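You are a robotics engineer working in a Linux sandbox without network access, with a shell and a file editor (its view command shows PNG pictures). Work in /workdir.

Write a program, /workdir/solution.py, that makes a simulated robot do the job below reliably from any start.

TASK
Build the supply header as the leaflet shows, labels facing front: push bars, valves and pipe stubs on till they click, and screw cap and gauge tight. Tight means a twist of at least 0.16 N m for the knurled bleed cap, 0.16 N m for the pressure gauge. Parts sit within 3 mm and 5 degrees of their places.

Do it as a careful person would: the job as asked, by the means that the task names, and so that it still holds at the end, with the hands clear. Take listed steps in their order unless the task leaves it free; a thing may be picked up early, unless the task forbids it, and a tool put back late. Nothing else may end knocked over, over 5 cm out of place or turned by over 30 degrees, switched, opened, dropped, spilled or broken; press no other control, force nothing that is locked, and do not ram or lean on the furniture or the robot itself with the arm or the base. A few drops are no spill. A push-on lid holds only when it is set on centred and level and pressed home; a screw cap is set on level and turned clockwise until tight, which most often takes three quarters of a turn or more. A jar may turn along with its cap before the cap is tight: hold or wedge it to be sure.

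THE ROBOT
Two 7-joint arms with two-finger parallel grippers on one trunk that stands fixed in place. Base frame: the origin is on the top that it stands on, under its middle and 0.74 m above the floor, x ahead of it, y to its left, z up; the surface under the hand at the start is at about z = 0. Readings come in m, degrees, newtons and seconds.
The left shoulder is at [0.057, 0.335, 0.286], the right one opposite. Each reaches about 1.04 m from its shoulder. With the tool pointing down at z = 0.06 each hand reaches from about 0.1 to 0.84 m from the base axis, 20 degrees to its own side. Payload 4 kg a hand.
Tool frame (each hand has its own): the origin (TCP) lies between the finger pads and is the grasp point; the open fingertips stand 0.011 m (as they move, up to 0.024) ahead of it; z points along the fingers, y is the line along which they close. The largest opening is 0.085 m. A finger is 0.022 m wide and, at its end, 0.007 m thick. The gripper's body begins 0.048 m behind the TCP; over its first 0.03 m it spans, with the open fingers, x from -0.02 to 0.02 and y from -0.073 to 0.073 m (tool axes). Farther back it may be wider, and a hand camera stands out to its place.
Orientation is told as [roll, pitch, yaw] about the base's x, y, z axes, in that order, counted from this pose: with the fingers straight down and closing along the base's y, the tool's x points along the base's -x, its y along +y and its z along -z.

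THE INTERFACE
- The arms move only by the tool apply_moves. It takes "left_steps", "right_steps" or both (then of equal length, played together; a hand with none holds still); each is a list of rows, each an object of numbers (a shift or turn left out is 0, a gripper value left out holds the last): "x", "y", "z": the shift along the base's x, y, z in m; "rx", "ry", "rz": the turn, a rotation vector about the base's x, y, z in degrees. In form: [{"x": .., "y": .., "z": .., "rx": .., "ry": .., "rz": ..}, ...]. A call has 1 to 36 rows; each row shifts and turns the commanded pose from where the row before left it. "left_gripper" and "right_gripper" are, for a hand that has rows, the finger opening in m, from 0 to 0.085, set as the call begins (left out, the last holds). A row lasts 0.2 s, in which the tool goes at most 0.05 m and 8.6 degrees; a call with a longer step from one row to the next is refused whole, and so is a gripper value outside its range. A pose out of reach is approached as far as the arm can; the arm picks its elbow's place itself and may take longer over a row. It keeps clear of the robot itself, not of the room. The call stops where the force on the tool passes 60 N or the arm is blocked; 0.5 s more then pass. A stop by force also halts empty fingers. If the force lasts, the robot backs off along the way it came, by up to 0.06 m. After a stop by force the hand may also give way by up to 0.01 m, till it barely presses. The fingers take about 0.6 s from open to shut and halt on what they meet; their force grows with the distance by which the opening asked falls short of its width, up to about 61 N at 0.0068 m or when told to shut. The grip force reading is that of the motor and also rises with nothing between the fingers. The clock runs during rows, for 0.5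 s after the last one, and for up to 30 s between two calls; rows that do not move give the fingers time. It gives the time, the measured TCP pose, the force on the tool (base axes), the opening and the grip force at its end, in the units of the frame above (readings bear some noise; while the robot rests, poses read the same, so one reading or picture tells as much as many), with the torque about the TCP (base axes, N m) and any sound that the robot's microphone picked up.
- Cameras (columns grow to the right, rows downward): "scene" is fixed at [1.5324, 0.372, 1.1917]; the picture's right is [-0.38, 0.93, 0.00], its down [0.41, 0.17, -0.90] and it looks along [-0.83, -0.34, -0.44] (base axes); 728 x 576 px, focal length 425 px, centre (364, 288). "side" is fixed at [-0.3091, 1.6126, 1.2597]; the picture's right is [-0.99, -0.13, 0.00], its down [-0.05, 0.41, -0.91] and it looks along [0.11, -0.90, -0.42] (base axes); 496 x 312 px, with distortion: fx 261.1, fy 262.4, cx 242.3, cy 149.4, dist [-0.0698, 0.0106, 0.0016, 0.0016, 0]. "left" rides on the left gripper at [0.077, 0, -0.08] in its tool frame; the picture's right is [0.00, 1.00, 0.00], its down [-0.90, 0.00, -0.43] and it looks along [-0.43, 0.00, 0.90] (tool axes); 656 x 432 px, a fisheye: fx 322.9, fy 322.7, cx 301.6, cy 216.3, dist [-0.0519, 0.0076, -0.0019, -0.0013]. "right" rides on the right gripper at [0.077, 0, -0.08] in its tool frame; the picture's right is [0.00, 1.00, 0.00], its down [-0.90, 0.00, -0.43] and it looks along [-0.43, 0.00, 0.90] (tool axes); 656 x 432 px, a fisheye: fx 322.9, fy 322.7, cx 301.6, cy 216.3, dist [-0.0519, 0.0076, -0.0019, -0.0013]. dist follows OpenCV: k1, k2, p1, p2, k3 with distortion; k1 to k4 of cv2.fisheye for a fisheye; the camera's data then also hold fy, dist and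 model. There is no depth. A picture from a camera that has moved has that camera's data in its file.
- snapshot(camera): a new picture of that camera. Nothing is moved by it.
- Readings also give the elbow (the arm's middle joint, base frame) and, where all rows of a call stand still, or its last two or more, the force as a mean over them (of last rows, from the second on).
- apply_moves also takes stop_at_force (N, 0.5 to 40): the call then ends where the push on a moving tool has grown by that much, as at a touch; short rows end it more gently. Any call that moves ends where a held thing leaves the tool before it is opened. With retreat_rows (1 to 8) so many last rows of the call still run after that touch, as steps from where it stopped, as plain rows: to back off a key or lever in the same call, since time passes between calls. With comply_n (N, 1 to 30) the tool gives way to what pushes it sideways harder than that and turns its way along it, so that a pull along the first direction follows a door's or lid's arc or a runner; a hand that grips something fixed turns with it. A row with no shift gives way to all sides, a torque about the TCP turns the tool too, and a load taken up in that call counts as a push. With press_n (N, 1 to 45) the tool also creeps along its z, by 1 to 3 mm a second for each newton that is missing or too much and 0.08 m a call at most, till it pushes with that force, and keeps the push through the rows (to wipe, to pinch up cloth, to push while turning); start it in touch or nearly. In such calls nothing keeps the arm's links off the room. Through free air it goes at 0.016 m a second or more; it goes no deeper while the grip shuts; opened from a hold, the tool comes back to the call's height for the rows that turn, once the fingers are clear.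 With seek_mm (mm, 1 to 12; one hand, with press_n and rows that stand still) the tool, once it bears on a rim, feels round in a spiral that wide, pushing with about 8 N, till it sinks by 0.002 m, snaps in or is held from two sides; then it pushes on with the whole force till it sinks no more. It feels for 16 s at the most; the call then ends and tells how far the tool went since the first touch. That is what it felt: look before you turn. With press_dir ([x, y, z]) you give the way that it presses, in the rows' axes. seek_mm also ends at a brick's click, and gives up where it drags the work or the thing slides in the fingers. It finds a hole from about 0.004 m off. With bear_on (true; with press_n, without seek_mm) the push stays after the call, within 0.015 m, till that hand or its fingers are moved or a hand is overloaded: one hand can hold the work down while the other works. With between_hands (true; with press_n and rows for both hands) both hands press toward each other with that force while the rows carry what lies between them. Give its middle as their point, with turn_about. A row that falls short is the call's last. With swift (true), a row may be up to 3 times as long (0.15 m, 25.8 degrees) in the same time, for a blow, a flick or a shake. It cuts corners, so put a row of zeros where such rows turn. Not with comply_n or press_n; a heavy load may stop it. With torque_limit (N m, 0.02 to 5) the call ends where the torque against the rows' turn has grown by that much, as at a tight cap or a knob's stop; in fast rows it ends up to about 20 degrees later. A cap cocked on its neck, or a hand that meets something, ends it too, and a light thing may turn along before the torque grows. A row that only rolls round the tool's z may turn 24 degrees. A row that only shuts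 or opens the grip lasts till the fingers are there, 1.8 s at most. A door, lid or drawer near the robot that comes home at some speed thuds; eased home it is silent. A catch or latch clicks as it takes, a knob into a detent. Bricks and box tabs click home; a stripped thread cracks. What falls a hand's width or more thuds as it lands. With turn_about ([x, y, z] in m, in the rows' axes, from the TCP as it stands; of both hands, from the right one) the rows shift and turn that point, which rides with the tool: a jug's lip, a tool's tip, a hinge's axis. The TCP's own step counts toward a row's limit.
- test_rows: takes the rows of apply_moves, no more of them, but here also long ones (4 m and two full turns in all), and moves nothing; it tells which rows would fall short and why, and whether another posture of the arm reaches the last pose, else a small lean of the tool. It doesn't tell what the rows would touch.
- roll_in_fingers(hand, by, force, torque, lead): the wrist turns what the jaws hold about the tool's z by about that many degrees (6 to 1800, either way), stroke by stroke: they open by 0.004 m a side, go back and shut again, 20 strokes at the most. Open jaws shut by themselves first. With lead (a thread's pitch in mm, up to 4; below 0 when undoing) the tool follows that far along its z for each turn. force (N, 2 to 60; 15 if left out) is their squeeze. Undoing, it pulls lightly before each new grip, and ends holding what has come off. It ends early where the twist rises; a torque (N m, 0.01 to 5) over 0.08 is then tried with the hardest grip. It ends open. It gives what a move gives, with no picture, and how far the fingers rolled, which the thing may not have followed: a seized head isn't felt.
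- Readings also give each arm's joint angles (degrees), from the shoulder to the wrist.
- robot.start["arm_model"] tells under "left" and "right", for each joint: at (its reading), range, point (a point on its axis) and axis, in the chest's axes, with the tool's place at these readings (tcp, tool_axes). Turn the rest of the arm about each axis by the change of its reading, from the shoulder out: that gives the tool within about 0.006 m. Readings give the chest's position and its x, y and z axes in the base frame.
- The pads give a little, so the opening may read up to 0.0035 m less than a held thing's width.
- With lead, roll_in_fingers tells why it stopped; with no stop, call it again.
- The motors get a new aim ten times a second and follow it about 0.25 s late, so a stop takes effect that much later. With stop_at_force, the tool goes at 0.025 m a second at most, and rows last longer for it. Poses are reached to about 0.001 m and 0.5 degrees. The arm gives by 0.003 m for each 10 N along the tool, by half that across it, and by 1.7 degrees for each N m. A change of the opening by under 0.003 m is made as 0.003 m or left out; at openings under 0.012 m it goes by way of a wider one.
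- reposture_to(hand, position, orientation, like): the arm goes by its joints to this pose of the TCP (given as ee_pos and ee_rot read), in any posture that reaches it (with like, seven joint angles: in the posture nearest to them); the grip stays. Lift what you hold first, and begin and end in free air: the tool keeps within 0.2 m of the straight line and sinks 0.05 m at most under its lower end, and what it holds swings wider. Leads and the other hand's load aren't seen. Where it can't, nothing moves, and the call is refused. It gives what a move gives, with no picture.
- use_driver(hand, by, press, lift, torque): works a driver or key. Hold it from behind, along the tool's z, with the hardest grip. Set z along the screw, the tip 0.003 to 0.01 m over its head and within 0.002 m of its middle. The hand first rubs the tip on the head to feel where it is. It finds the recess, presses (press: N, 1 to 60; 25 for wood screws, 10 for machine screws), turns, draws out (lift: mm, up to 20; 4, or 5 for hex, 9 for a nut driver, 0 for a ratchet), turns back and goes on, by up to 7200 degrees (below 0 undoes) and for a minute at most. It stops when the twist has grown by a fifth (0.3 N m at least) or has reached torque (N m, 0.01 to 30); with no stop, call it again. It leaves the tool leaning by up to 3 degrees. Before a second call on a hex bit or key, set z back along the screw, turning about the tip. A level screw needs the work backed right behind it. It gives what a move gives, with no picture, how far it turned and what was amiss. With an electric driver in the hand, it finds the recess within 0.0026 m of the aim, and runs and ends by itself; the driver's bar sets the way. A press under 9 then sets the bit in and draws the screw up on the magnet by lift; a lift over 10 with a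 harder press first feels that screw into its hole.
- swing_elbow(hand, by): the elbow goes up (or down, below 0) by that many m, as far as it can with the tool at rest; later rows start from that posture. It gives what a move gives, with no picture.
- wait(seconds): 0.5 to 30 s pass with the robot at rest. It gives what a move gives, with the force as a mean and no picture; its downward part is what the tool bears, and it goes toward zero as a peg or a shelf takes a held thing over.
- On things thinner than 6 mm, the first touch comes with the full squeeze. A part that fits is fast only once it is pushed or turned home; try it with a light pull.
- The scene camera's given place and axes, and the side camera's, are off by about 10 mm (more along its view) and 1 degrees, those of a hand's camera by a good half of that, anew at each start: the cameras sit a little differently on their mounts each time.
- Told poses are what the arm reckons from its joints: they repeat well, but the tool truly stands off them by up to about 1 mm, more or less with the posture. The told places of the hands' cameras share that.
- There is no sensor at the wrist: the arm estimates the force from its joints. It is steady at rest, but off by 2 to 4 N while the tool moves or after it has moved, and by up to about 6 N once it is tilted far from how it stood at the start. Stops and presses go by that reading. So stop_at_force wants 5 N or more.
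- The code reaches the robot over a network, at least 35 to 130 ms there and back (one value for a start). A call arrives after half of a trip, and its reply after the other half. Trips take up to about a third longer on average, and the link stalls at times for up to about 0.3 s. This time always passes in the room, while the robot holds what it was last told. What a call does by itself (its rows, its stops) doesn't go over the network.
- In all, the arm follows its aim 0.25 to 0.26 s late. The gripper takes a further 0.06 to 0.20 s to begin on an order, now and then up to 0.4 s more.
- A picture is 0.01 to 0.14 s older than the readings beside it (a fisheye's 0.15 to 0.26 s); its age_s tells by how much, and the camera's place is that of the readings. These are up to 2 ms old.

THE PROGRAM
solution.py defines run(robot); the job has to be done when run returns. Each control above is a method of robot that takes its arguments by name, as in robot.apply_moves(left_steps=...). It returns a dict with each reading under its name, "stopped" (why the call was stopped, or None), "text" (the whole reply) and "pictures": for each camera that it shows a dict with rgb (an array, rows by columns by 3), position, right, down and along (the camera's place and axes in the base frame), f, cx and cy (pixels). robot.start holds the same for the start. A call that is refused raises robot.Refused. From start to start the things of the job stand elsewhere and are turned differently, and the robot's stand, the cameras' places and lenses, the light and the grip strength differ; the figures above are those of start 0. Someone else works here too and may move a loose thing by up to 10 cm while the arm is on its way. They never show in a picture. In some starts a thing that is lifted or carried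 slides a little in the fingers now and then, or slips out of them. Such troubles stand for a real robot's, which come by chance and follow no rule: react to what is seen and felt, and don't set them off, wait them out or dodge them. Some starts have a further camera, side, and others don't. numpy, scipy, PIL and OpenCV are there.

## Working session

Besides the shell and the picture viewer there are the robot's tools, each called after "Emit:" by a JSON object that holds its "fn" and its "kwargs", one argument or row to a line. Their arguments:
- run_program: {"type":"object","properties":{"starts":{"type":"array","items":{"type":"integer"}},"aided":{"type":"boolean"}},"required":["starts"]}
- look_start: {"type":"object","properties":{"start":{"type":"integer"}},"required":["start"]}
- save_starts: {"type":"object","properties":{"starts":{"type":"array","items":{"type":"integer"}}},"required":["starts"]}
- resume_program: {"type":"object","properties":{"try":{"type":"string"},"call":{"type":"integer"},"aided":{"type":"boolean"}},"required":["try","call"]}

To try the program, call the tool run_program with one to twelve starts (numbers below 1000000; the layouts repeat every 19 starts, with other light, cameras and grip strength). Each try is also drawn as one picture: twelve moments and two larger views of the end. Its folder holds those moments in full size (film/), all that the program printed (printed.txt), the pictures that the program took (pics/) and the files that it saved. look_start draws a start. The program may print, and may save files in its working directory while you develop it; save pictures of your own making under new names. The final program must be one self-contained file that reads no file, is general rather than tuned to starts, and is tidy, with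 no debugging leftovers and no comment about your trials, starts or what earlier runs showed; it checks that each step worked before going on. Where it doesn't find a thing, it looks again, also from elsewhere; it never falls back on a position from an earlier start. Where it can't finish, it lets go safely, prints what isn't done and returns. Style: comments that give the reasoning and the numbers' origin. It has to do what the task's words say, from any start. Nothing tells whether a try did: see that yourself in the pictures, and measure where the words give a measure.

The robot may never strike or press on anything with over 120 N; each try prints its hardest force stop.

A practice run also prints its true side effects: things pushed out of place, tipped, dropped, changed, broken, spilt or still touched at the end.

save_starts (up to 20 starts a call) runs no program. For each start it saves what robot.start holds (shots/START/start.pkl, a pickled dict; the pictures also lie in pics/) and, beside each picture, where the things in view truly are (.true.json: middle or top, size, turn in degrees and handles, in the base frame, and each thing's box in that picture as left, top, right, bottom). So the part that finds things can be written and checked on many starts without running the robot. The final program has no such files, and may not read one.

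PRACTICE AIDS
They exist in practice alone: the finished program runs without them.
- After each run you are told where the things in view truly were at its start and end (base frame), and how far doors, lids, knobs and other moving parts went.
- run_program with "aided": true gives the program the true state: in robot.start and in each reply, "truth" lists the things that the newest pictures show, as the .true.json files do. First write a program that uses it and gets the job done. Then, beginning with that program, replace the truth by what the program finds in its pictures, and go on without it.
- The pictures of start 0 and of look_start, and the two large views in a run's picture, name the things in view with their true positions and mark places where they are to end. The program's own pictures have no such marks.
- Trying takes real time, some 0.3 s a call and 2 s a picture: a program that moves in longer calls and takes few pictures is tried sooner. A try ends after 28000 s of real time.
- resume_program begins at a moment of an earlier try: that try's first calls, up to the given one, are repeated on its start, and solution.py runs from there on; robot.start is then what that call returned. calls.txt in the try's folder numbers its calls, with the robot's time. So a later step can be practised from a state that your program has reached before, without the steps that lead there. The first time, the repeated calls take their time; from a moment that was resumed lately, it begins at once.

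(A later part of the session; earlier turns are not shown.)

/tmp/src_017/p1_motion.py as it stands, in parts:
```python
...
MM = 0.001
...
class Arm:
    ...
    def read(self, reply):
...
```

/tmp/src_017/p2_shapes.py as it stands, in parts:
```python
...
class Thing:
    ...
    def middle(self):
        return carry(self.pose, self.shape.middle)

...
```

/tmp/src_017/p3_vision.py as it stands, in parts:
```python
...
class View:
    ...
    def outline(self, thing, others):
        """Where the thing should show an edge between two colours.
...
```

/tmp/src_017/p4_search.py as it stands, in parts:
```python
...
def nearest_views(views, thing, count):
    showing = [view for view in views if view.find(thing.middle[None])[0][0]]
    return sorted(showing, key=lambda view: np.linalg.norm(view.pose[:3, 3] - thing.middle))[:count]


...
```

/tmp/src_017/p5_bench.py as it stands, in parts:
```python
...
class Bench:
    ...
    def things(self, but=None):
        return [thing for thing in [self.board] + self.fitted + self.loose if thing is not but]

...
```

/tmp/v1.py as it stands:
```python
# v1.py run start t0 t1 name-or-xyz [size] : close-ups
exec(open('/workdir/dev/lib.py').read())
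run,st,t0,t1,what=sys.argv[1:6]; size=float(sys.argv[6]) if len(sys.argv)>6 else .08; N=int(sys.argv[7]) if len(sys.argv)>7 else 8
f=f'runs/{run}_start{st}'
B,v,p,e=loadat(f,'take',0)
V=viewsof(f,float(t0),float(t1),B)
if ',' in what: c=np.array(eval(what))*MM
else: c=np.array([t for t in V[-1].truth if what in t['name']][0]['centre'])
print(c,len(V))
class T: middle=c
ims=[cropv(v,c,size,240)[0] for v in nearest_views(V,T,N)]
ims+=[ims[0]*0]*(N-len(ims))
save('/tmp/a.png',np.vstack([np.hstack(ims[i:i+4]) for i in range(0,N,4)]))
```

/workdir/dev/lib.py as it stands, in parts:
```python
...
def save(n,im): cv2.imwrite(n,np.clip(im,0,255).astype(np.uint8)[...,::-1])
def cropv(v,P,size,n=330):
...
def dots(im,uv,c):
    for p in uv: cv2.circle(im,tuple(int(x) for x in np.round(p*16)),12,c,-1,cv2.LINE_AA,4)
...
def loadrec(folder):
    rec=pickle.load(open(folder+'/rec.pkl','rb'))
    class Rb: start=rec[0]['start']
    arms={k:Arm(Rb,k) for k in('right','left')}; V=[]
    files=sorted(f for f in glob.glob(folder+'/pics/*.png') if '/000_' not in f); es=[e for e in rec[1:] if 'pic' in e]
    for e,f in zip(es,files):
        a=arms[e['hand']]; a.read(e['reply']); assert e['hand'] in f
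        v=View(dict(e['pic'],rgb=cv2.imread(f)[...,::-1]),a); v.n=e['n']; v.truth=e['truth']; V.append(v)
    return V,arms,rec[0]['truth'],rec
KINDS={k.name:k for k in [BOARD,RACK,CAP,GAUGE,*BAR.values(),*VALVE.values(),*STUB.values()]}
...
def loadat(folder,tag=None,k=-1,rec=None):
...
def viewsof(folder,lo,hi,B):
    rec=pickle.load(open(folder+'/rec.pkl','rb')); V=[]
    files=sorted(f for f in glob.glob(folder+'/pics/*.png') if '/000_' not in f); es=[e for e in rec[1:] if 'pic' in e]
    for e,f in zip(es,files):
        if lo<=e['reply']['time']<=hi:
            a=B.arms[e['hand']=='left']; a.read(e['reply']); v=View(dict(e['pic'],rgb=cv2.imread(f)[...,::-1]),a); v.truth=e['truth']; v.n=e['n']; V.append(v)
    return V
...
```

View /tmp/a.png

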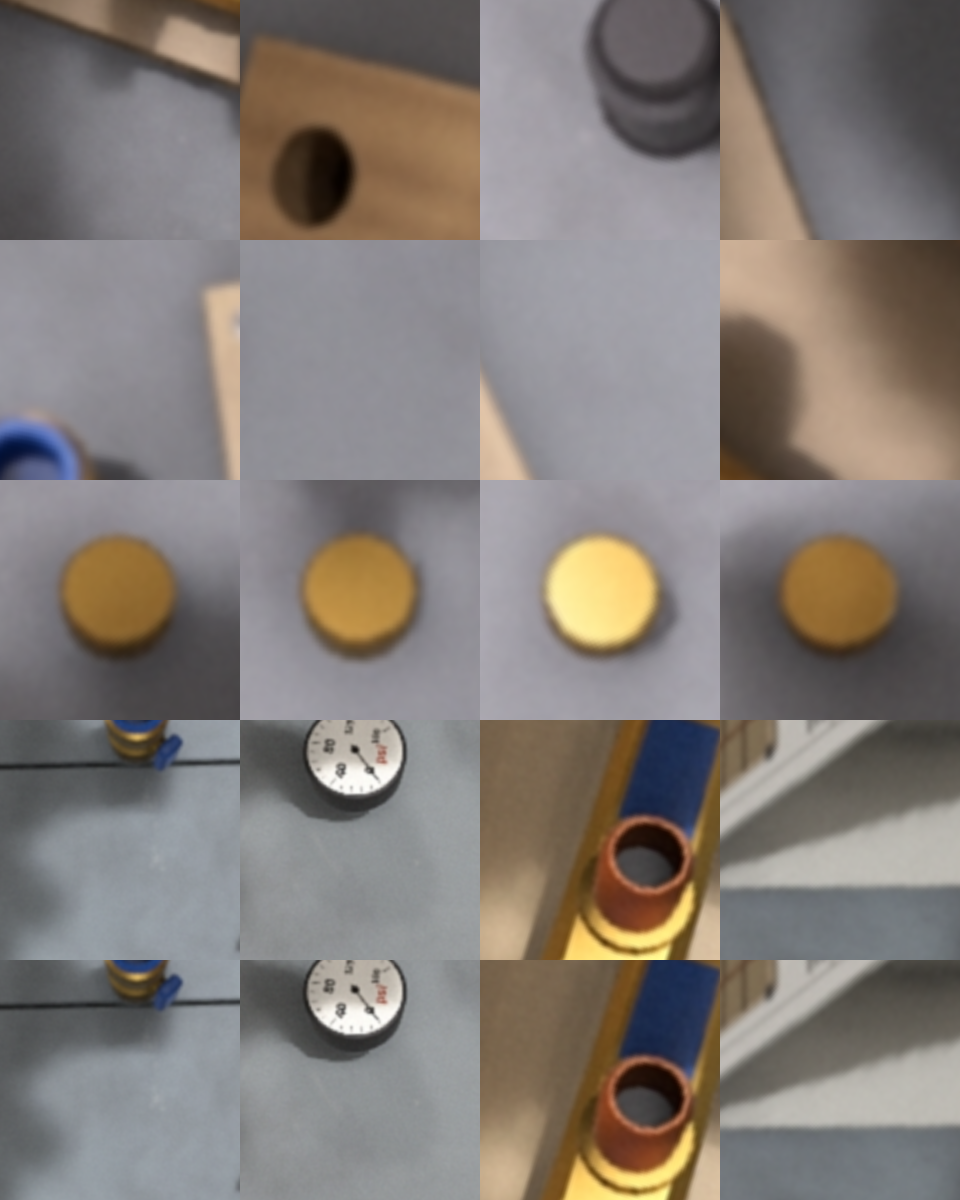

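```bash
cd /workdir; ls runs/017_start134/pics | grep png | tr '\n' ' ' | cut -c1-3000; echo; ls runs/017_start134/pics | grep -c png; grep -c snapshot runs/017_start134/trace.txt
```

```text
000_left.png 000_right.png 000_scene.png 000_side.png 007_right.png 012_right.png 017_right.png 021_right.png 026_right.png 030_right.png 037_left.png 042_left.png 047_left.png 051_left.png 056_left.png 060_left.png 066_left.png 075_left.png 084_left.png 089_left.png 097_left.png 1006_left.png 1018_left.png 1022_left.png 1029_left.png 1039_left.png 1043_left.png 1054_left.png 1058_left.png 1062_left.png 1066_left.png 1071_left.png 1075_left.png 1079_left.png 1085_right.png 1089_right.png 1093_right.png 1097_right.png 1101_right.png 1105_right.png 1109_right.png 1115_left.png 1123_left.png 112_left.png 1140_left.png 1151_left.png 1156_left.png 1163_left.png 116_left.png 1171_left.png 1179_left.png 1187_left.png 1199_left.png 1203_left.png 1207_left.png 1211_left.png 1215_left.png 1219_left.png 121_left.png 1226_right.png 1230_right.png 1234_right.png 1238_right.png 1242_right.png 1246_right.png 1251_right.png 1258_right.png 125_left.png 1268_left.png 1275_left.png 1292_left.png 1303_left.png 1307_left.png 130_left.png 1315_left.png 1325_left.png 1329_left.png 1336_left.png 1345_left.png 1349_left.png 134_left.png 1353_left.png 1357_left.png 1363_left.png 1367_left.png 1371_left.png 1377_right.png 1381_right.png 1385_right.png 1389_right.png 138_left.png 1393_right.png 1399_right.png 1404_right.png 1410_left.png 1419_left.png 1429_left.png 1433_left.png 1440_left.png 1451_left.png 1457_left.png 145_right.png 1464_left.png 1482_left.png 1493_left.png 1498_left.png 1505_left.png 150_right.png 1515_left.png 1519_left.png 1530_left.png 1534_left.png 1538_left.png 1542_left.png 1546_left.png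 154_right.png 1550_left.png 1558_right.png 1562_right.png 1566_right.png 1570_right.png 1574_right.png 1578_right.png 1582_right.png 1586_right.png 158_right.png 1590_right.png 1594_right.png 1598_right.png 1602_right.png 1606_right.png 1614_left.png 1618_left.png 1622_left.png 1626_left.png 1630_left.png 1634_left.png 1638_left.png 163_right.png 1643_left.png 1647_left.png 1651_left.png 1655_left.png 1659_left.png 1663_left.png 1670_right.png 1674_right.png 1678_right.png 167_right.png 1682_right.png 1686_right.png 1690_right.png 171_right.png 178_left.png 194_left.png 198_left.png 202_left.png 206_left.png 211_left.png 215_left.png 223_right.png 227_right.png 231_right.png 235_right.png 240_right.png 244_right.png 251_left.png 261_left.png 268_right.png 281_right.png 286_right.png 290_right.png 294_right.png 298_right.png 302_right.png 306_right.png 313_left.png 317_left.png 321_left.png 325_left.png 332_left.png 336_left.png 340_left.png 345_left.png 352_left.png 361_left.png 368_left.png 381_right.png 389_right.png 393_right.png 398_right.png 402_right.png 406_right.png 410_right.png 416_left.png 420_left.png 425_left.png 429_left.png 433_left.png 437_left.png 445_right.png 452_right.png 463_right.png 470_left.png 483_left.png 487_left.png 491_left.png 496_left.png 500_left.png 504_left.png 508_left.png 514_right.png 518_right.png 522_right.png 526_right.png 530

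302
298
```

```bash
cd /workdir; sed -i "s|files=sorted(f for f in glob.glob(folder+'/pics/\*.png') if '/000_' not in f)|files=sorted((f for f in glob.glob(folder+'/pics/*.png') if '/000_' not in f),key=lambda f:int(f.split('/')[-1].split('_')[0]))|" dev/lib.py; grep -c "key=lambda f" dev/lib.py
export OMP_NUM_THREADS=1 OPENBLAS_NUM_THREADS=1
python3 /tmp/v1.py 017 134 850 1060 cap .06; cp /tmp/a.png /tmp/a1.png;  python3 /tmp/v1.py 017 137 300 440 gauge .09 4; cp /tmp/a.png /tmp/a3.png; grep -v -E "^ *[0-9.]+     [a-z]" runs/017_start144/log.txt | awk '$1>885 && $1<1400' | cut -c1-200;  grep -v -E "^ *[0-9.]+     [a-z]" runs/017_start142/log.txt | awk '$1>485 && $1<800' | cut -c1-200; python3 -c "
import cv2,numpy as np
cv2.imwrite('/tmp/a.png',np.vstack([cv2.imread('/tmp/%s.png'%n) for n in('a1','a3')]))"
```

```text
3
[0.302 0.227 0.009] 27
[0.313 0.046 0.021] 15
 889.4 TROUBLE INJECTED DROP of bleed cap at [ 0.328 -0.042  0.122]
 965.2   perched? bleed cap 0.59 0.58
 965.2 survey 14 []
 965.2   lying [] due 14
 965.2 bleed cap left cost 2.2 from [0.379, -0.07, 0.009] lean 0/0 yaw 135/135 w 28 tip 2 seat
1001.9   locate 0.81 0.83 (-0.8 1.1 0.1|-0.0 -0.0 -0.0) ?
1007.1   grip (-0.5 1.0 0.4|-0.2 -0.1 -0.2) -0.1
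1011.1   hand col 0.91 loose 0.67 (0.1 0.0 -1.6|0.0 2.0 -0.0) true(0.2 0.3 -0.2|yaw 0.0 tilt 180/0)
1011.1   header 0.73 (0.2 0.3 -0.6|0.0 -0.0 -0.0)
1013.2   above (-0.2 0.2 13.5|-0.2 -0.2 0.1) true(-0.6 0.1 0.1|yaw 0.0 tilt 180/0)
1014.3   touch (-0.1 0.2 11.0|-0.2 -0.2 0.1) [2.  0.1 0.8]
1031.4   SEEK (-0.9 3.4 10.9|-0.4 -0.2 -1.4) [ 0.11 -0.33  7.34]
1031.4 TROUBLE the bleed cap does not go in
1039.3   hand col 0.88 loose 0.73 (0.2 0.0 -1.8|0.0 2.1 -0.0) true(-0.7 -0.4 -0.4|yaw 0.0 tilt 180/0)
1041.5   down (0.2 -0.5 0.1|-0.0 -0.1 0.3) [ 2.4 -0.2  3.1]
1123.2   perched? bleed cap 0.4 0.87
1123.2 survey 14 []
1123.2   lying [] due 14
1123.2 TROUBLE no bleed cap can be got to its seat
1220.3   perched? bleed cap 0.56 0.59
1220.3 survey 14 []
1220.3   lying [] due 14
1220.3 bleed cap left cost 2.2 from [0.38, -0.07, 0.009] lean 0/0 yaw 135/135 w 28 tip 2 seat
1263.2   locate 0.8 0.75 (-0.9 1.2 0.1|-0.0 -0.0 -0.0) ?
1268.3   grip (0.6 0.2 -0.4|0.0 0.3 0.2) -0.1
1272.3   hand col 0.90 loose 0.66 (0.1 0.0 -1.7|0.0 1.2 0.0) true(0.3 -0.5 0.6|yaw 0.0 tilt 180/0)
1272.3   header 0.76 (-0.3 0.2 0.1|0.0 -0.0 0.0)
1274.5   above (0.2 0.4 13.3|-0.0 0.0 0.3) true(0.4 -0.3 0.2|yaw 0.0 tilt 180/0)
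1275.5   touch (-0.1 0.5 10.7|-0.0 0.0 0.3) [ 0.8 -0.2  0.2]
1292.8   SEEK (-0.6 1.5 10.3|-0.3 0.0 -1.0) [-0.13 -0.27  7.29]
1292.8 TROUBLE the bleed cap does not go in
1300.5   hand col 0.89 loose 0.74 (0.4 -0.2 -1.3|0.0 2.3 -0.0) true(0.1 -0.2 0.4|yaw 0.0 tilt 179/0)
1302.7   down (-0.3 -0.3 -0.3|0.0 0.3 -0.0) [-0.1  1.   4.1]
1378.6   perched? bleed cap 0.41 0.87
1378.6 survey 14 []
1378.6   lying [] due 14
1378.6 TROUBLE no bleed cap can be got to its seat
 485.7   grip (0.7 -0.3 0.4|0.0 0.1 0.2) -0.2
 490.2 TROUBLE INJECTED DROP of bleed cap at [0.327 0.268 0.12 ]
 558.8   perched? bleed cap 0.42 0.9
 558.8 survey 14 [('blue valve', [0.129, 0.502, 0.012])]
 558.8   lying [('blue valve', [0.128, 0.502, 0.012], 91)] due 14
 558.8 TROUBLE no bleed cap can be got to its seat
 654.8   perched? bleed cap 0.58 0.79
 654.8 survey 14 [('blue valve', [0.129, 0.502, 0.012])]
 654.8   lying [('blue valve', [0.128, 0.502, 0.012], 91)] due 14
 654.8 TROUBLE no bleed cap can be got to its seat
 750.8   perched? bleed cap 0.32 0.87
 750.8 survey 14 [('blue valve', [0.129, 0.502, 0.012])]
 750.8   lying [('blue valve', [0.128, 0.502, 0.012], 91)] due 14
 750.8 bleed cap left cost 4.8 from [0.334, 0.235, 0.009] lean 0/0 yaw 91/180 w 28 tip 2 seat
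 797.2   locate 0.81 0.89 (-0.6 0.2 0.1|0.0 0.0 0.0) true(-0.3 0.5 0.1|yaw 0.0 tilt 0/0)
```

View /tmp/a.png

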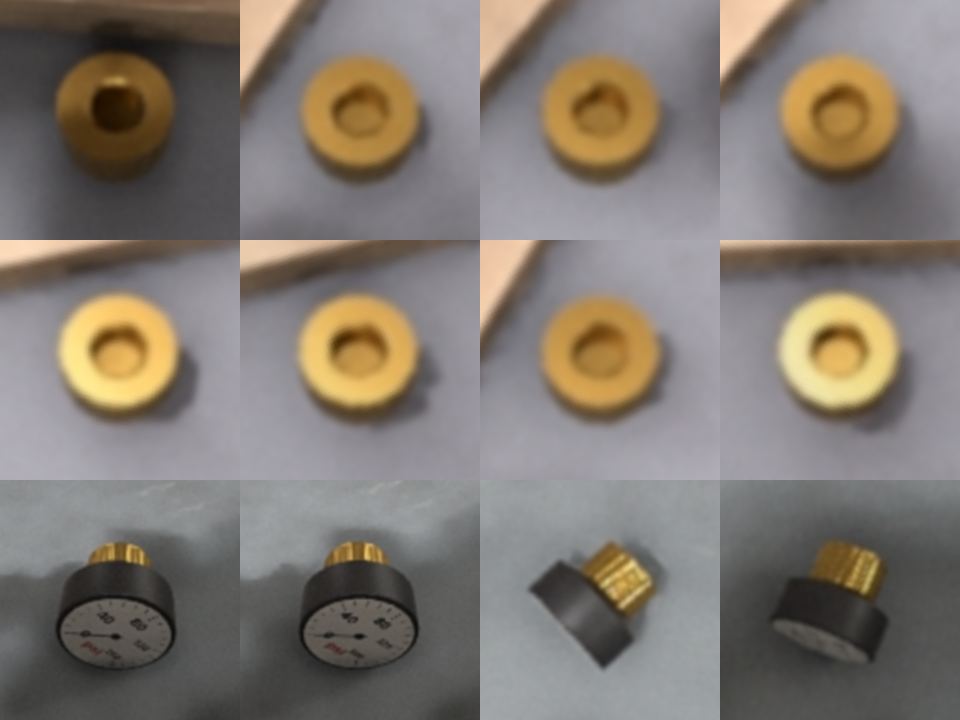

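```bash
cd /workdir; cat >> dev/lib.py <<'E'
def surveyat(run,st,t):
    "bench, views and seats of the first survey at or after t"
    f=f'runs/{run}_start{st}'; rec=pickle.load(open(f+'/rec.pkl','rb'))
    es=[e for e in rec[1:] if e.get('tag')=='survey']; k=next(i for i,e in enumerate(es) if e['reply']['time']>=t-3)
    B,v,p,e=loadat(f,'survey',k,rec); pics=[x for x in rec[1:] if 'pic' in x]; i=[j for j,x in enumerate(pics) if x is e][0]; j=i
    while j>0 and 'tag' not in pics[j-1] and i-j<13: j-=1
    V=viewsof(f,pics[j]['reply']['time'],e['reply']['time'],B)
    return B,V,[(KINDS[n],s) for n,s in e['seats']],e
E
cat > /tmp/v2.py <<'E'
exec(open('/workdir/dev/lib.py').read())
rows=[]
for a in sys.argv[2:]:
    st,t,xyz=a.split(':'); c=np.array(eval(xyz))*MM
    B,V,seats,e=surveyat(sys.argv[1],st,float(t))
    class T: middle=c
    p=min(B.loose,key=lambda p:np.linalg.norm(p.middle-c)); print(st,len(V),p.kind.name,p.middle.round(3),p.pose[:3,:3].round(2).tolist(),B.board.middle.round(3))
    ims=[]
    for i,v in enumerate(nearest_views(V,T,8)[::2]):
        im,to=cropv(v,c,.3 if 'bar' in p.kind.name else .16,260)
        if i%2==0: dots(im,to(v.outline(p,B.things(but=p))[0]),(0,255,0))
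        ims.append(im)
    ims+=[ims[0]*0]*(4-len(ims)); rows.append(np.hstack(ims))
save('/tmp/a.png',np.vstack(rows))
E
export OMP_NUM_THREADS=1 OPENBLAS_NUM_THREADS=1
grep -E "survey|TROUBLE" runs/017_start144/log.txt | awk '$1>1925 && $1<2150' | cut -c1-200; grep -E "survey|TROUBLE|SHOVE" runs/017_start155/log.txt | awk '$1>2190 && $1<2500' | cut -c1-200; grep -E "survey|TROUBLE" runs/017_start134/log.txt | awk '$1>2680' | cut -c1-200
python3 /tmp/v2.py 017 142:1920:286,391,26 152:860:159,237,8 134:2690:250,402,54 155:2200:260,408,36 155:2400:268,382,36
```

```text
1931.1 TROUBLE INJECTED DROP of red stub at [ 0.274 -0.102  0.243]
2009.3 survey 9 [('red stub', [0.316, -0.278, 0.008])]
2009.3 TROUBLE no red stub can be got to its seat
2113.4 survey 9 [('red stub', [0.316, -0.278, 0.008])]
2113.4 TROUBLE no red stub can be got to its seat
2193.2 TROUBLE INJECTED DROP of blue valve at [0.243 0.336 0.235]
2259.0 survey 7 [('blue valve', [0.213, 0.527, 0.012]), ('blue valve', [0.26, 0.408, 0.036])]
2259.0 blue valve left cost 14.5 SHOVE from [0.26, 0.408, 0.036] lean 20 yaw -75 at [246. 458.  66.] by [  9. -33.   0.]
2376.4 survey 7 [('blue valve', [0.213, 0.527, 0.012]), ('blue valve', [0.268, 0.382, 0.036])]
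2376.4 TROUBLE no blue valve can be got to its seat
2471.5 survey 7 [('blue valve', [0.213, 0.527, 0.012]), ('blue valve', [0.268, 0.382, 0.036])]
2471.5 TROUBLE no blue valve can be got to its seat
2685.0 TROUBLE INJECTED DROP of blue stub at [0.244 0.446 0.26 ]
2749.5 survey 3 []
2749.5 TROUBLE no blue stub can be got to its seat
2838.2 survey 3 []
2838.2 TROUBLE no blue stub can be got to its seat
2927.8 survey 3 []
2927.8 TROUBLE no blue stub can be got to its seat
142 12 blue stub [0.286 0.391 0.028] [[-1.0, -0.0, 0.0], [0.0, 0.0, 1.0], [-0.0, 1.0, -0.0]] [0.265 0.4   0.022]
152 12 red stub [0.16  0.237 0.009] [[-0.8, 0.17, -0.58], [-0.57, 0.13, 0.81], [0.21, 0.98, -0.0]] [0.266 0.301 0.022]
134 12 blue stub [0.25  0.403 0.054] [[1.0, -0.08, 0.0], [0.08, 1.0, -0.02], [-0.0, 0.02, 1.0]] [0.265 0.4   0.021]
155 12 blue valve [0.26  0.408 0.036] [[0.0, 0.98, -0.21], [-0.0, 0.21, 0.98], [1.0, -0.0, 0.0]] [0.265 0.3   0.022]
155 12 blue valve [0.268 0.382 0.036] [[0.0, 0.96, -0.28], [-0.0, 0.28, 0.96], [1.0, -0.0, 0.0]] [0.265 0.3   0.022]
```

View /tmp/a.png

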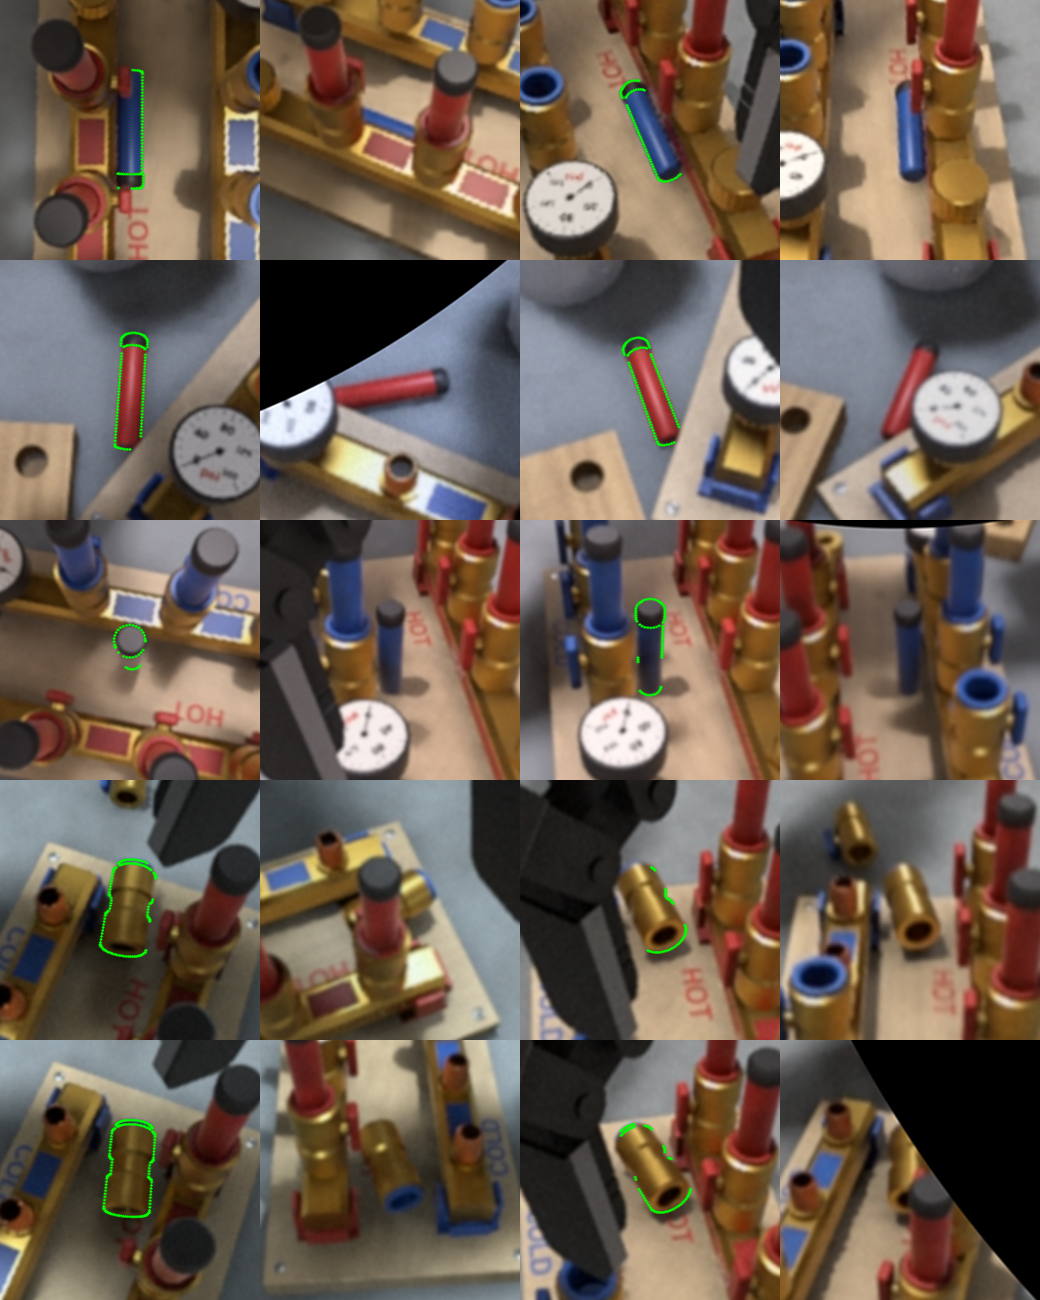

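```bash
cd /workdir; for f in runs/01[4-7]_*/; do grep -H "held thing left" $f/trace.txt | cut -c1-220 | sed 's/.trace.txt//; s/runs.//' ; done | cut -c1-200; echo; for f in runs/01[4-7]_*/; do grep -A6 "TROUBLE.*held thing left" $f/log.txt | grep -v -E "^ *[0-9.]+     [a-z]" | head -0; done; cat > /tmp/s8.py <<'E'
import re,sys,glob
for f in sorted(glob.glob('/workdir/runs/01[4-9]_*/log.txt')+glob.glob('/workdir/runs/02*_*/log.txt')):
    L=[l for l in open(f).read().split('\n') if l]
    for i,l in enumerate(L):
        if 'TROUBLE' in l and 'left the tool' in l:
            b=[x for x in L[:i] if ' cost ' in x][-1]; a=[x for x in L[i:] if ' cost ' in x or 'TROUBLE' in x][1:2]
            print(f.split('/')[-2],l[:6],re.sub(r'cost \S+ ','',b[7:]).split('lean')[0],b[-5:],'->',re.sub(r'cost \S+ ','',a[0][7:]).split('lean')[0] if a else '')
E
python3 /tmp/s8.py
```

```text
015_start114/:64 118.1 apply_moves lx16[291.4, 56.4, 0.7, 0.0, 0.0, -74.6] -> p[159.1, 574.8, 160.6] r[0.1, 44.5, 11.0] F[-1.9, 0.2, -1.7] T[0.13, -0.35, 0.26] w0.0 left joints allow a turn about the 
015_start126/:113 212.8 reposture_to hand=left position=[0.219, 0.272, 0.38] orientation=[-0.384, 45.1, 51.799] like=[-32.663, 3.057, -11.444, 107.018, -22.263, 109.058, 149.23] -> p[271.1, 310.1, 380
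016_start133/:472 909.6 apply_moves lx33[-48.2, -4.6, 20.1, -13.0, 67.4, 142.1] -> p[416.7, 14.2, 104.1] r[0.2, 2.6, 15.5] F[0.6, 0.6, -1.1] T[-0.19, -0.02, -0.08] w0.0 left joints allow a turn about 
016_start136/:439 884.6 apply_moves rx14[-209.4, 172.6, 68.9, 0.1, 0.0, 58.1] -> p[432.1, 155.4, 211.9] r[0.1, 0.0, -87.9] F[0.2, 0.1, 2.5] T[0.19, 0.07, 0.14] w0.0 right joints allow a turn about the
016_start147/:295 695.6 apply_moves lx24[184.3, 247.4, 98.5, 0.1, -0.0, 149.6] -> p[269.9, 225.2, 193.1] r[-0.3, -10.0, -140.2] F[0.9, 1.6, 0.7] T[0.0, 0.1, -0.16] w0.0 left joints allow a turn about 
016_start147/:441 961.5 apply_moves lx18[107.9, -321.0, 68.8, 0.0, 0.2, 18.1] -> p[228.2, 563.9, 236.9] r[0.6, 15.1, -10.9] F[1.1, 0.4, 1.1] T[0.13, 0.03, -0.02] w0.0 left joints allow a turn about th
016_start148/:105 176.6 apply_moves rx2[0.0, 0.0, 30.0, 0.0, 0.0, 0.0] -> p[377.7, -287.6, 67.5] r[0.3, 0.1, -153.1] F[-1.4, 0.2, 1.9] T[-0.07, -0.16, 0.05] w0.0168 right joints allow a turn about the
016_start150/:62 109.8 apply_moves lx11[-134.3, -142.2, 38.6, 0.0, -0.2, -0.4] -> p[441.4, 437.2, 162.3] r[0.2, 15.1, -89.5] F[0.5, -0.5, -2.0] T[0.04, -0.01, -0.01] w0.0 left joints allow a turn abou
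017_start137/:643 1175.2 apply_moves lx22[23.6, -140.6, 11.9, 83.1, 26.0, -50.5] -> p[424.2, 334.4, 123.7] r[0.5, 15.6, -73.1] F[-1.8, -0.3, -1.8] T[0.09, -0.06, -0.17] w0.0 left joints allow a turn a
017_start137/:939 1685.7 apply_moves lx2[0.0, 0.0, 30.0, 0.0, 0.0, 0.0] -> p[191.0, 535.5, 91.4] r[0.2, -14.3, -170.2] F[1.2, 0.7, -0.7] T[-0.22, 0.41, -0.05] w0.0 left joints allow a turn about the t
017_start137/:1140 2052.6 apply_moves lx30[-138.0, -236.8, 68.2, 0.1, 0.1, 180.7] -> p[356.2, 588.6, 224.9] r[-0.1, 15.0, -177.1] F[-0.1, -1.1, -2.5] T[0.17, 0.25, -0.05] w0.0 left joints allow a turn
017_start144/:189 331.5 apply_moves lx3[0.0, 0.0, 30.0, 0.0, 0.0, 0.0] -> p[449.9, 409.0, 58.5] r[0.0, -0.1, -179.4] F[0.1, -0.5, -0.4] T[0.12, 0.07, -0.04] w0.0 left joints allow a turn about the too
017_start144/:1384 2559.5 apply_moves lx2[0.0, 0.0, 30.0, 0.0, 0.0, 0.0] -> p[191.8, 380.1, 85.6] r[-0.4, -29.9, -174.7] F[-0.1, 0.5, 0.6] T[-0.19, -0.05, -0.08] w0.0 left joints allow a turn about th
017_start167/:375 710.2 apply_moves rx28[56.4, -3.3, 4.1, 8.5, -58.9, -105.7] -> p[372.8, -266.3, 162.6] r[0.1, -37.1, -121.3] F[2.4, -2.9, -1.7] T[0.25, 0.14, -0.12] w0.0 right joints allow a turn ab

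015_start114  118.1 blue valve left from [0.129, 0.563, 0.012]   up 0 -> 
016_start133  909.6 blue valve left from [0.45, -0.001, 0.012]   up 1 -> TROUBLE no blue valve is to be seen
016_start136  884.6 blue valve right from [0.43, 0.16, 0.027]   seat -> blue valve right from [0.367, 0.108, 0.012] 
016_start147  695.6 red stub left from [0.123, 0.123, 0.04]   seat -> red stub left from [0.151, 0.165, 0.04] 
016_start147  961.5 blue valve left from [0.111, 0.694, 0.027]   seat -> blue valve left from [0.239, 0.643, 0.027] 
016_start148  176.6 gauge right from [0.377, -0.288, 0.017]   seat -> gauge right from [0.379, -0.291, 0.017] 
016_start150  109.8 red bar left from [0.44, 0.441, 0.025]   seat -> blue bar right from [0.4, 0.19, 0.025] 
017_start137 1175.2 red valve left from [0.413, 0.394, 0.012]   up 1 -> red valve right from [0.418, 0.295, 0.012] 
017_start137 1685.7 blue valve left from [0.182, 0.535, 0.028]   seat -> blue valve left from [0.181, 0.533, 0.027] 
017_start137 2052.6 blue valve left from [0.37, 0.621, 0.027]   seat -> blue valve left SHOVE from [0.368, 0.424, 0.018] 
017_start144  331.5 red bar left from [0.45, 0.41, 0.025]   seat -> red bar left from [0.449, 0.41, 0.025] 
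017_start144 2559.5 blue valve left from [0.18, 0.38, 0.027]   seat -> blue valve right from [0.13, 0.184, 0.027] 
017_start167  710.2 gauge right from [0.367, -0.274, 0.019]   up 1 -> gauge left from [0.37, -0.286, 0.021] 
```

```bash
cd /workdir; sh() { grep -v -E "^ *[0-9.]+     [a-z]" runs/017_start$1/log.txt | awk -v a=$2 -v b=$3 '$1>a && $1<b' | cut -c1-180; awk -v a=$4 -v b=$5 '($2+0>a && $2+0<b) || (/REFUSED/ && p) {print; p=1; next} {p=0}' runs/017_start$1/trace.txt | cut -c1-420; echo; }; sh 138 590 740 622 648
```

```text
 639.2   roll 93.3 ['fingers rolled: -630.0', 'strokes: 5', 'stopped: it has come off its thread and is still held']
 642.9 TROUBLE left arm: no way to [0.308 0.317 0.116]
 649.4   ASIDE left arm: a pose was out of reach
 651.3   ASIDE left arm: a pose was out of reach
 653.1   ASIDE left arm: a pose was out of reach
 654.9   ASIDE left arm: a pose was out of reach
 656.7   ASIDE left arm: a pose was out of reach
209 639.2 roll_in_fingers hand=left by=-700 force=20 torque=0.35 lead=-1.7 -> p[307.7, 316.8, 93.3] r[0.2, 0.4, 69.3] F[-0.5, -2.1, -0.8] T[0.38, -0.06, -0.01] w0.0277 fingers rolled: -630.0 | strokes: 5 | stopped: it has come off its thread and is still held
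210 639.9 apply_moves lx1[0.0, 0.0, 0.0, 0.0, 0.0, 0.0] left_gripper=0.0 -> p[307.6, 316.8, 93.3] r[0.2, 0.4, 69.3] F[-0.5, -2.09, -0.81] T[0.36, -0.05, 0.0] w0.0277 left joints allow a turn about the tool's z of: [360.0, -20.0]
211 640.9 apply_moves lx2[0.0, 0.0, 30.0, 0.0, 0.0, 0.0] -> p[307.4, 316.7, 123.3] r[0.2, 0.4, 69.3] F[-1.6, -1.8, -1.0] T[0.37, -0.12, -0.04] w0.0277 left joints allow a turn about the tool's z of: [360.0, -20.0]
212 642.9 apply_moves lx7[1.8, 1.6, 256.7, 0.3, -0.3, -0.0] -> p[308.9, 318.8, 380.8] r[0.1, -0.1, 69.3] F[0.2, -1.9, -0.3] T[0.33, 0.04, 0.01] w0.0277 left joints allow a turn about the tool's z of: [360.0, 0.0]
213 reposture_to hand=left position=[0.307, 0.316, 0.38] orientation=[0.0, 0.0, 179.949] like=[14.891, -9.622, 9.577, 101.62, 1.626, 87.867, -5.459] REFUSED it found no way there; nothing moved
214 reposture_to hand=left position=[0.307, 0.316, 0.38] orientation=[0.0, 0.0, 179.949] like=[-9.815, -9.089, -10.156, 101.056, -1.584, 87.882, -0.113] REFUSED it found no way there; nothing moved
215 reposture_to hand=left position=[0.307, 0.316, 0.38] orientation=[0.0, 0.0, 179.949] like=[62.656, -16.082, 43.305, 102.431, 10.972, 89.419, -20.556] REFUSED it found no way there; nothing moved
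216 644.2 wait seconds=0.5 ->  
```

```bash
cd /workdir; sh() { grep -v -E "^ *[0-9.]+     [a-z]" runs/017_start$1/log.txt | awk -v a=$2 -v b=$3 '$1>a && $1<b' | cut -c1-180; awk -v a=$4 -v b=$5 '($2+0>a && $2+0<b) || (/REFUSED/ && p) {print; p=1; next} {p=0}' runs/017_start$1/trace.txt | cut -c1-380; echo; }; sh 138 1495 1530 1505 1524; sh 139 2940 3012 2995 3011
```

```text
1502.4   TOP False (-0.2 0.3 -0.4|-0.2 -0.1 0.1) [-7.72 -3.36 41.36]
1510.5   header 0.82 (0.3 -0.0 -0.4|-0.0 0.0 -0.0)
1510.5   inspect 0.91 0.2 true(-0.5 -0.1 0.3|yaw 0.0 tilt 0/0)
1510.5   yaw 0.3 true(-0.5 -0.1 0.3|yaw 0.0 tilt 0/0)
1510.5 red valve left cost 21.0 from [0.435, 0.65, 0.012] lean 0/0 yaw 11/-180 w 36 tip 27 to [0.38, 0.72, 0.01] up 0
1523.8 TROUBLE left arm: no way to [0.434 0.651 0.106]
669 1509.5 apply_moves lx20[0.2, 0.0, -26.9, -0.0, 0.2, 134.9] left_gripper=0.06 -> p[307.4, 427.8, 169.2] r[-0.2, -0.1, -15.2] F[0.6, -1.0, 1.5] T[0.3, 0.03, 0.07] w0.0605 left joints allow a turn about the tool's z of: [360.0, -30.0]
670 1510.5 wait seconds=0.5 ->  
671 1510.5 snapshot camera=left ->  
672 1523.8 apply_moves lx6[-0.4, 0.7, 210.8, 0.1, 0.1, 0.0] left_gripper=0.048 -> p[306.8, 428.6, 380.1] r[0.0, -0.2, -15.3] F[0.4, -0.9, -0.5] T[0.28, 0.01, -0.13] w0.0476 left joints allow a turn about the tool's z of: [360.0, -30.0]
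673 1523.8 test_rows lx6[16.8, 239.3, -157.3, 2.3, 15.0, 12.9] ->  every row is in reach

2954.4   perched? blue stub 0.05 0.7
2954.4 survey 2 [('blue stub', [0.4, 0.04, 0.008])]
2954.4   lying [('red pipe stub', [-0.012, 0.247, 0.008], 89), ('blue pipe stub', [0.399, 0.04, 0.008], 89)] due 3
2954.4 blue stub right cost 14.3 from [0.4, 0.04, 0.008] lean 31/60 yaw -19/105 w 15 tip 40 to [0.41, -0.0, 0.0] up 1
3001.3   locate 0.9 0.94 (0.0 -0.0 0.0|-0.0 -0.0 0.0) true(-0.7 -0.1 -0.4|yaw 0.0 tilt 89/91)
3006.8   grip (0.5 0.5 0.6|0.0 0.1 0.4) 0.7
3010.7 TROUBLE right arm: no way to [ 0.415 -0.021  0.082]
1463 3000.2 apply_moves rx23[26.8, 522.3, -290.3, 24.6, 3.5, 125.7] right_gripper=0.027 -> p[415.1, 35.3, 110.0] r[0.4, 30.4, -18.9] F[-2.6, -2.8, 2.9] T[0.36, -0.33, 0.03] w0.0265 right joints allow a turn about the tool's z of: [340.0, -30.0] | stops so far: 1, the hardest at 60 N
1464 3001.3 wait seconds=0.5 ->  stops so far: 1, the hardest at 60 N
1465 3001.3 snapshot camera=right ->  
1466 3005.6 apply_moves rx17[-0.1, -0.2, -80.7, -0.2, 0.4, 0.1] stop_at_force=10 -> p[415.7, 35.0, 29.6] r[0.0, 30.6, -19.2] F[-3.2, -1.5, 1.1] T[0.24, -0.32, 0.06] w0.0265 right joints allow a turn about the tool's z of: [340.0, -30.0] | stops so far: 1, the hardest at 60 N
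1467 3006.8 apply_moves rx1[0.0, 0.0, 0.0, 0.0, 0.0, 0.0] right_gripper=0.0 -> p[415.8, 35.2, 29.7] r[0.0, 30.6, -18.7] F[-3.04, -1.61, 1.24] T[0.26, -0.27, -0.06] w0.0156 right joints allow a turn about the tool's z of: [340.0, -30.0] | stops so far: 1, the hardest at 60 N
1468 3008.0 apply_moves rx3[0.0, 0.0, 30.0, 0.0, 0.0, 0.0] -> p[415.2, 34.9, 60.1] r[0.0, 30.6, -18.6] F[-2.3, -1.2, 0.9] T[0.37, -0.13, 0.03] w0.0156 right joints allow a turn about the tool's z of: [340.0, -30.0] | stops so far: 1, the hardest at 60 N
1469 3010.7 apply_moves rx9[149.4, -50.3, 319.9, -9.8, -29.0, 0.0] -> p[565.0, -15.7, 380.8] r[0.1, 0.3, -19.1] F[-1.5, -1.0, 1.9] T[0.16, -0.09, 0.05] w0.0156 right joints allow a turn about the tool's z of: [320.0, -40.0] | stops so far: 1, the hardest at 60 N
1470 reposture_to hand=right position=[0.483, -0.28, 0.38] orientation=[0.0, 0.0, 105.235] like=[18.612, 15.5, 16.975, 75.282, -4.466, 89.877, -76.968] REFUSED it found no way there; nothing moved
1471 reposture_to hand=right position=[0.483, -0.28, 0.38] orientation=[0.0, 0.0, 105.235] like=[35.071, 17.351, 41.17, 75.9, -11.303, 90.843, -70.149] REFUSED it found no way there; nothing moved
1472 reposture_to hand=right position=[0.483, -0.28, 0.38] orientation=[0.0, 0.0, 105.235] like=[1.038, 15.785, -7.744, 74.672, 2.098, 89.69, -83.268] REFUSED it found no way there; nothing moved
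```

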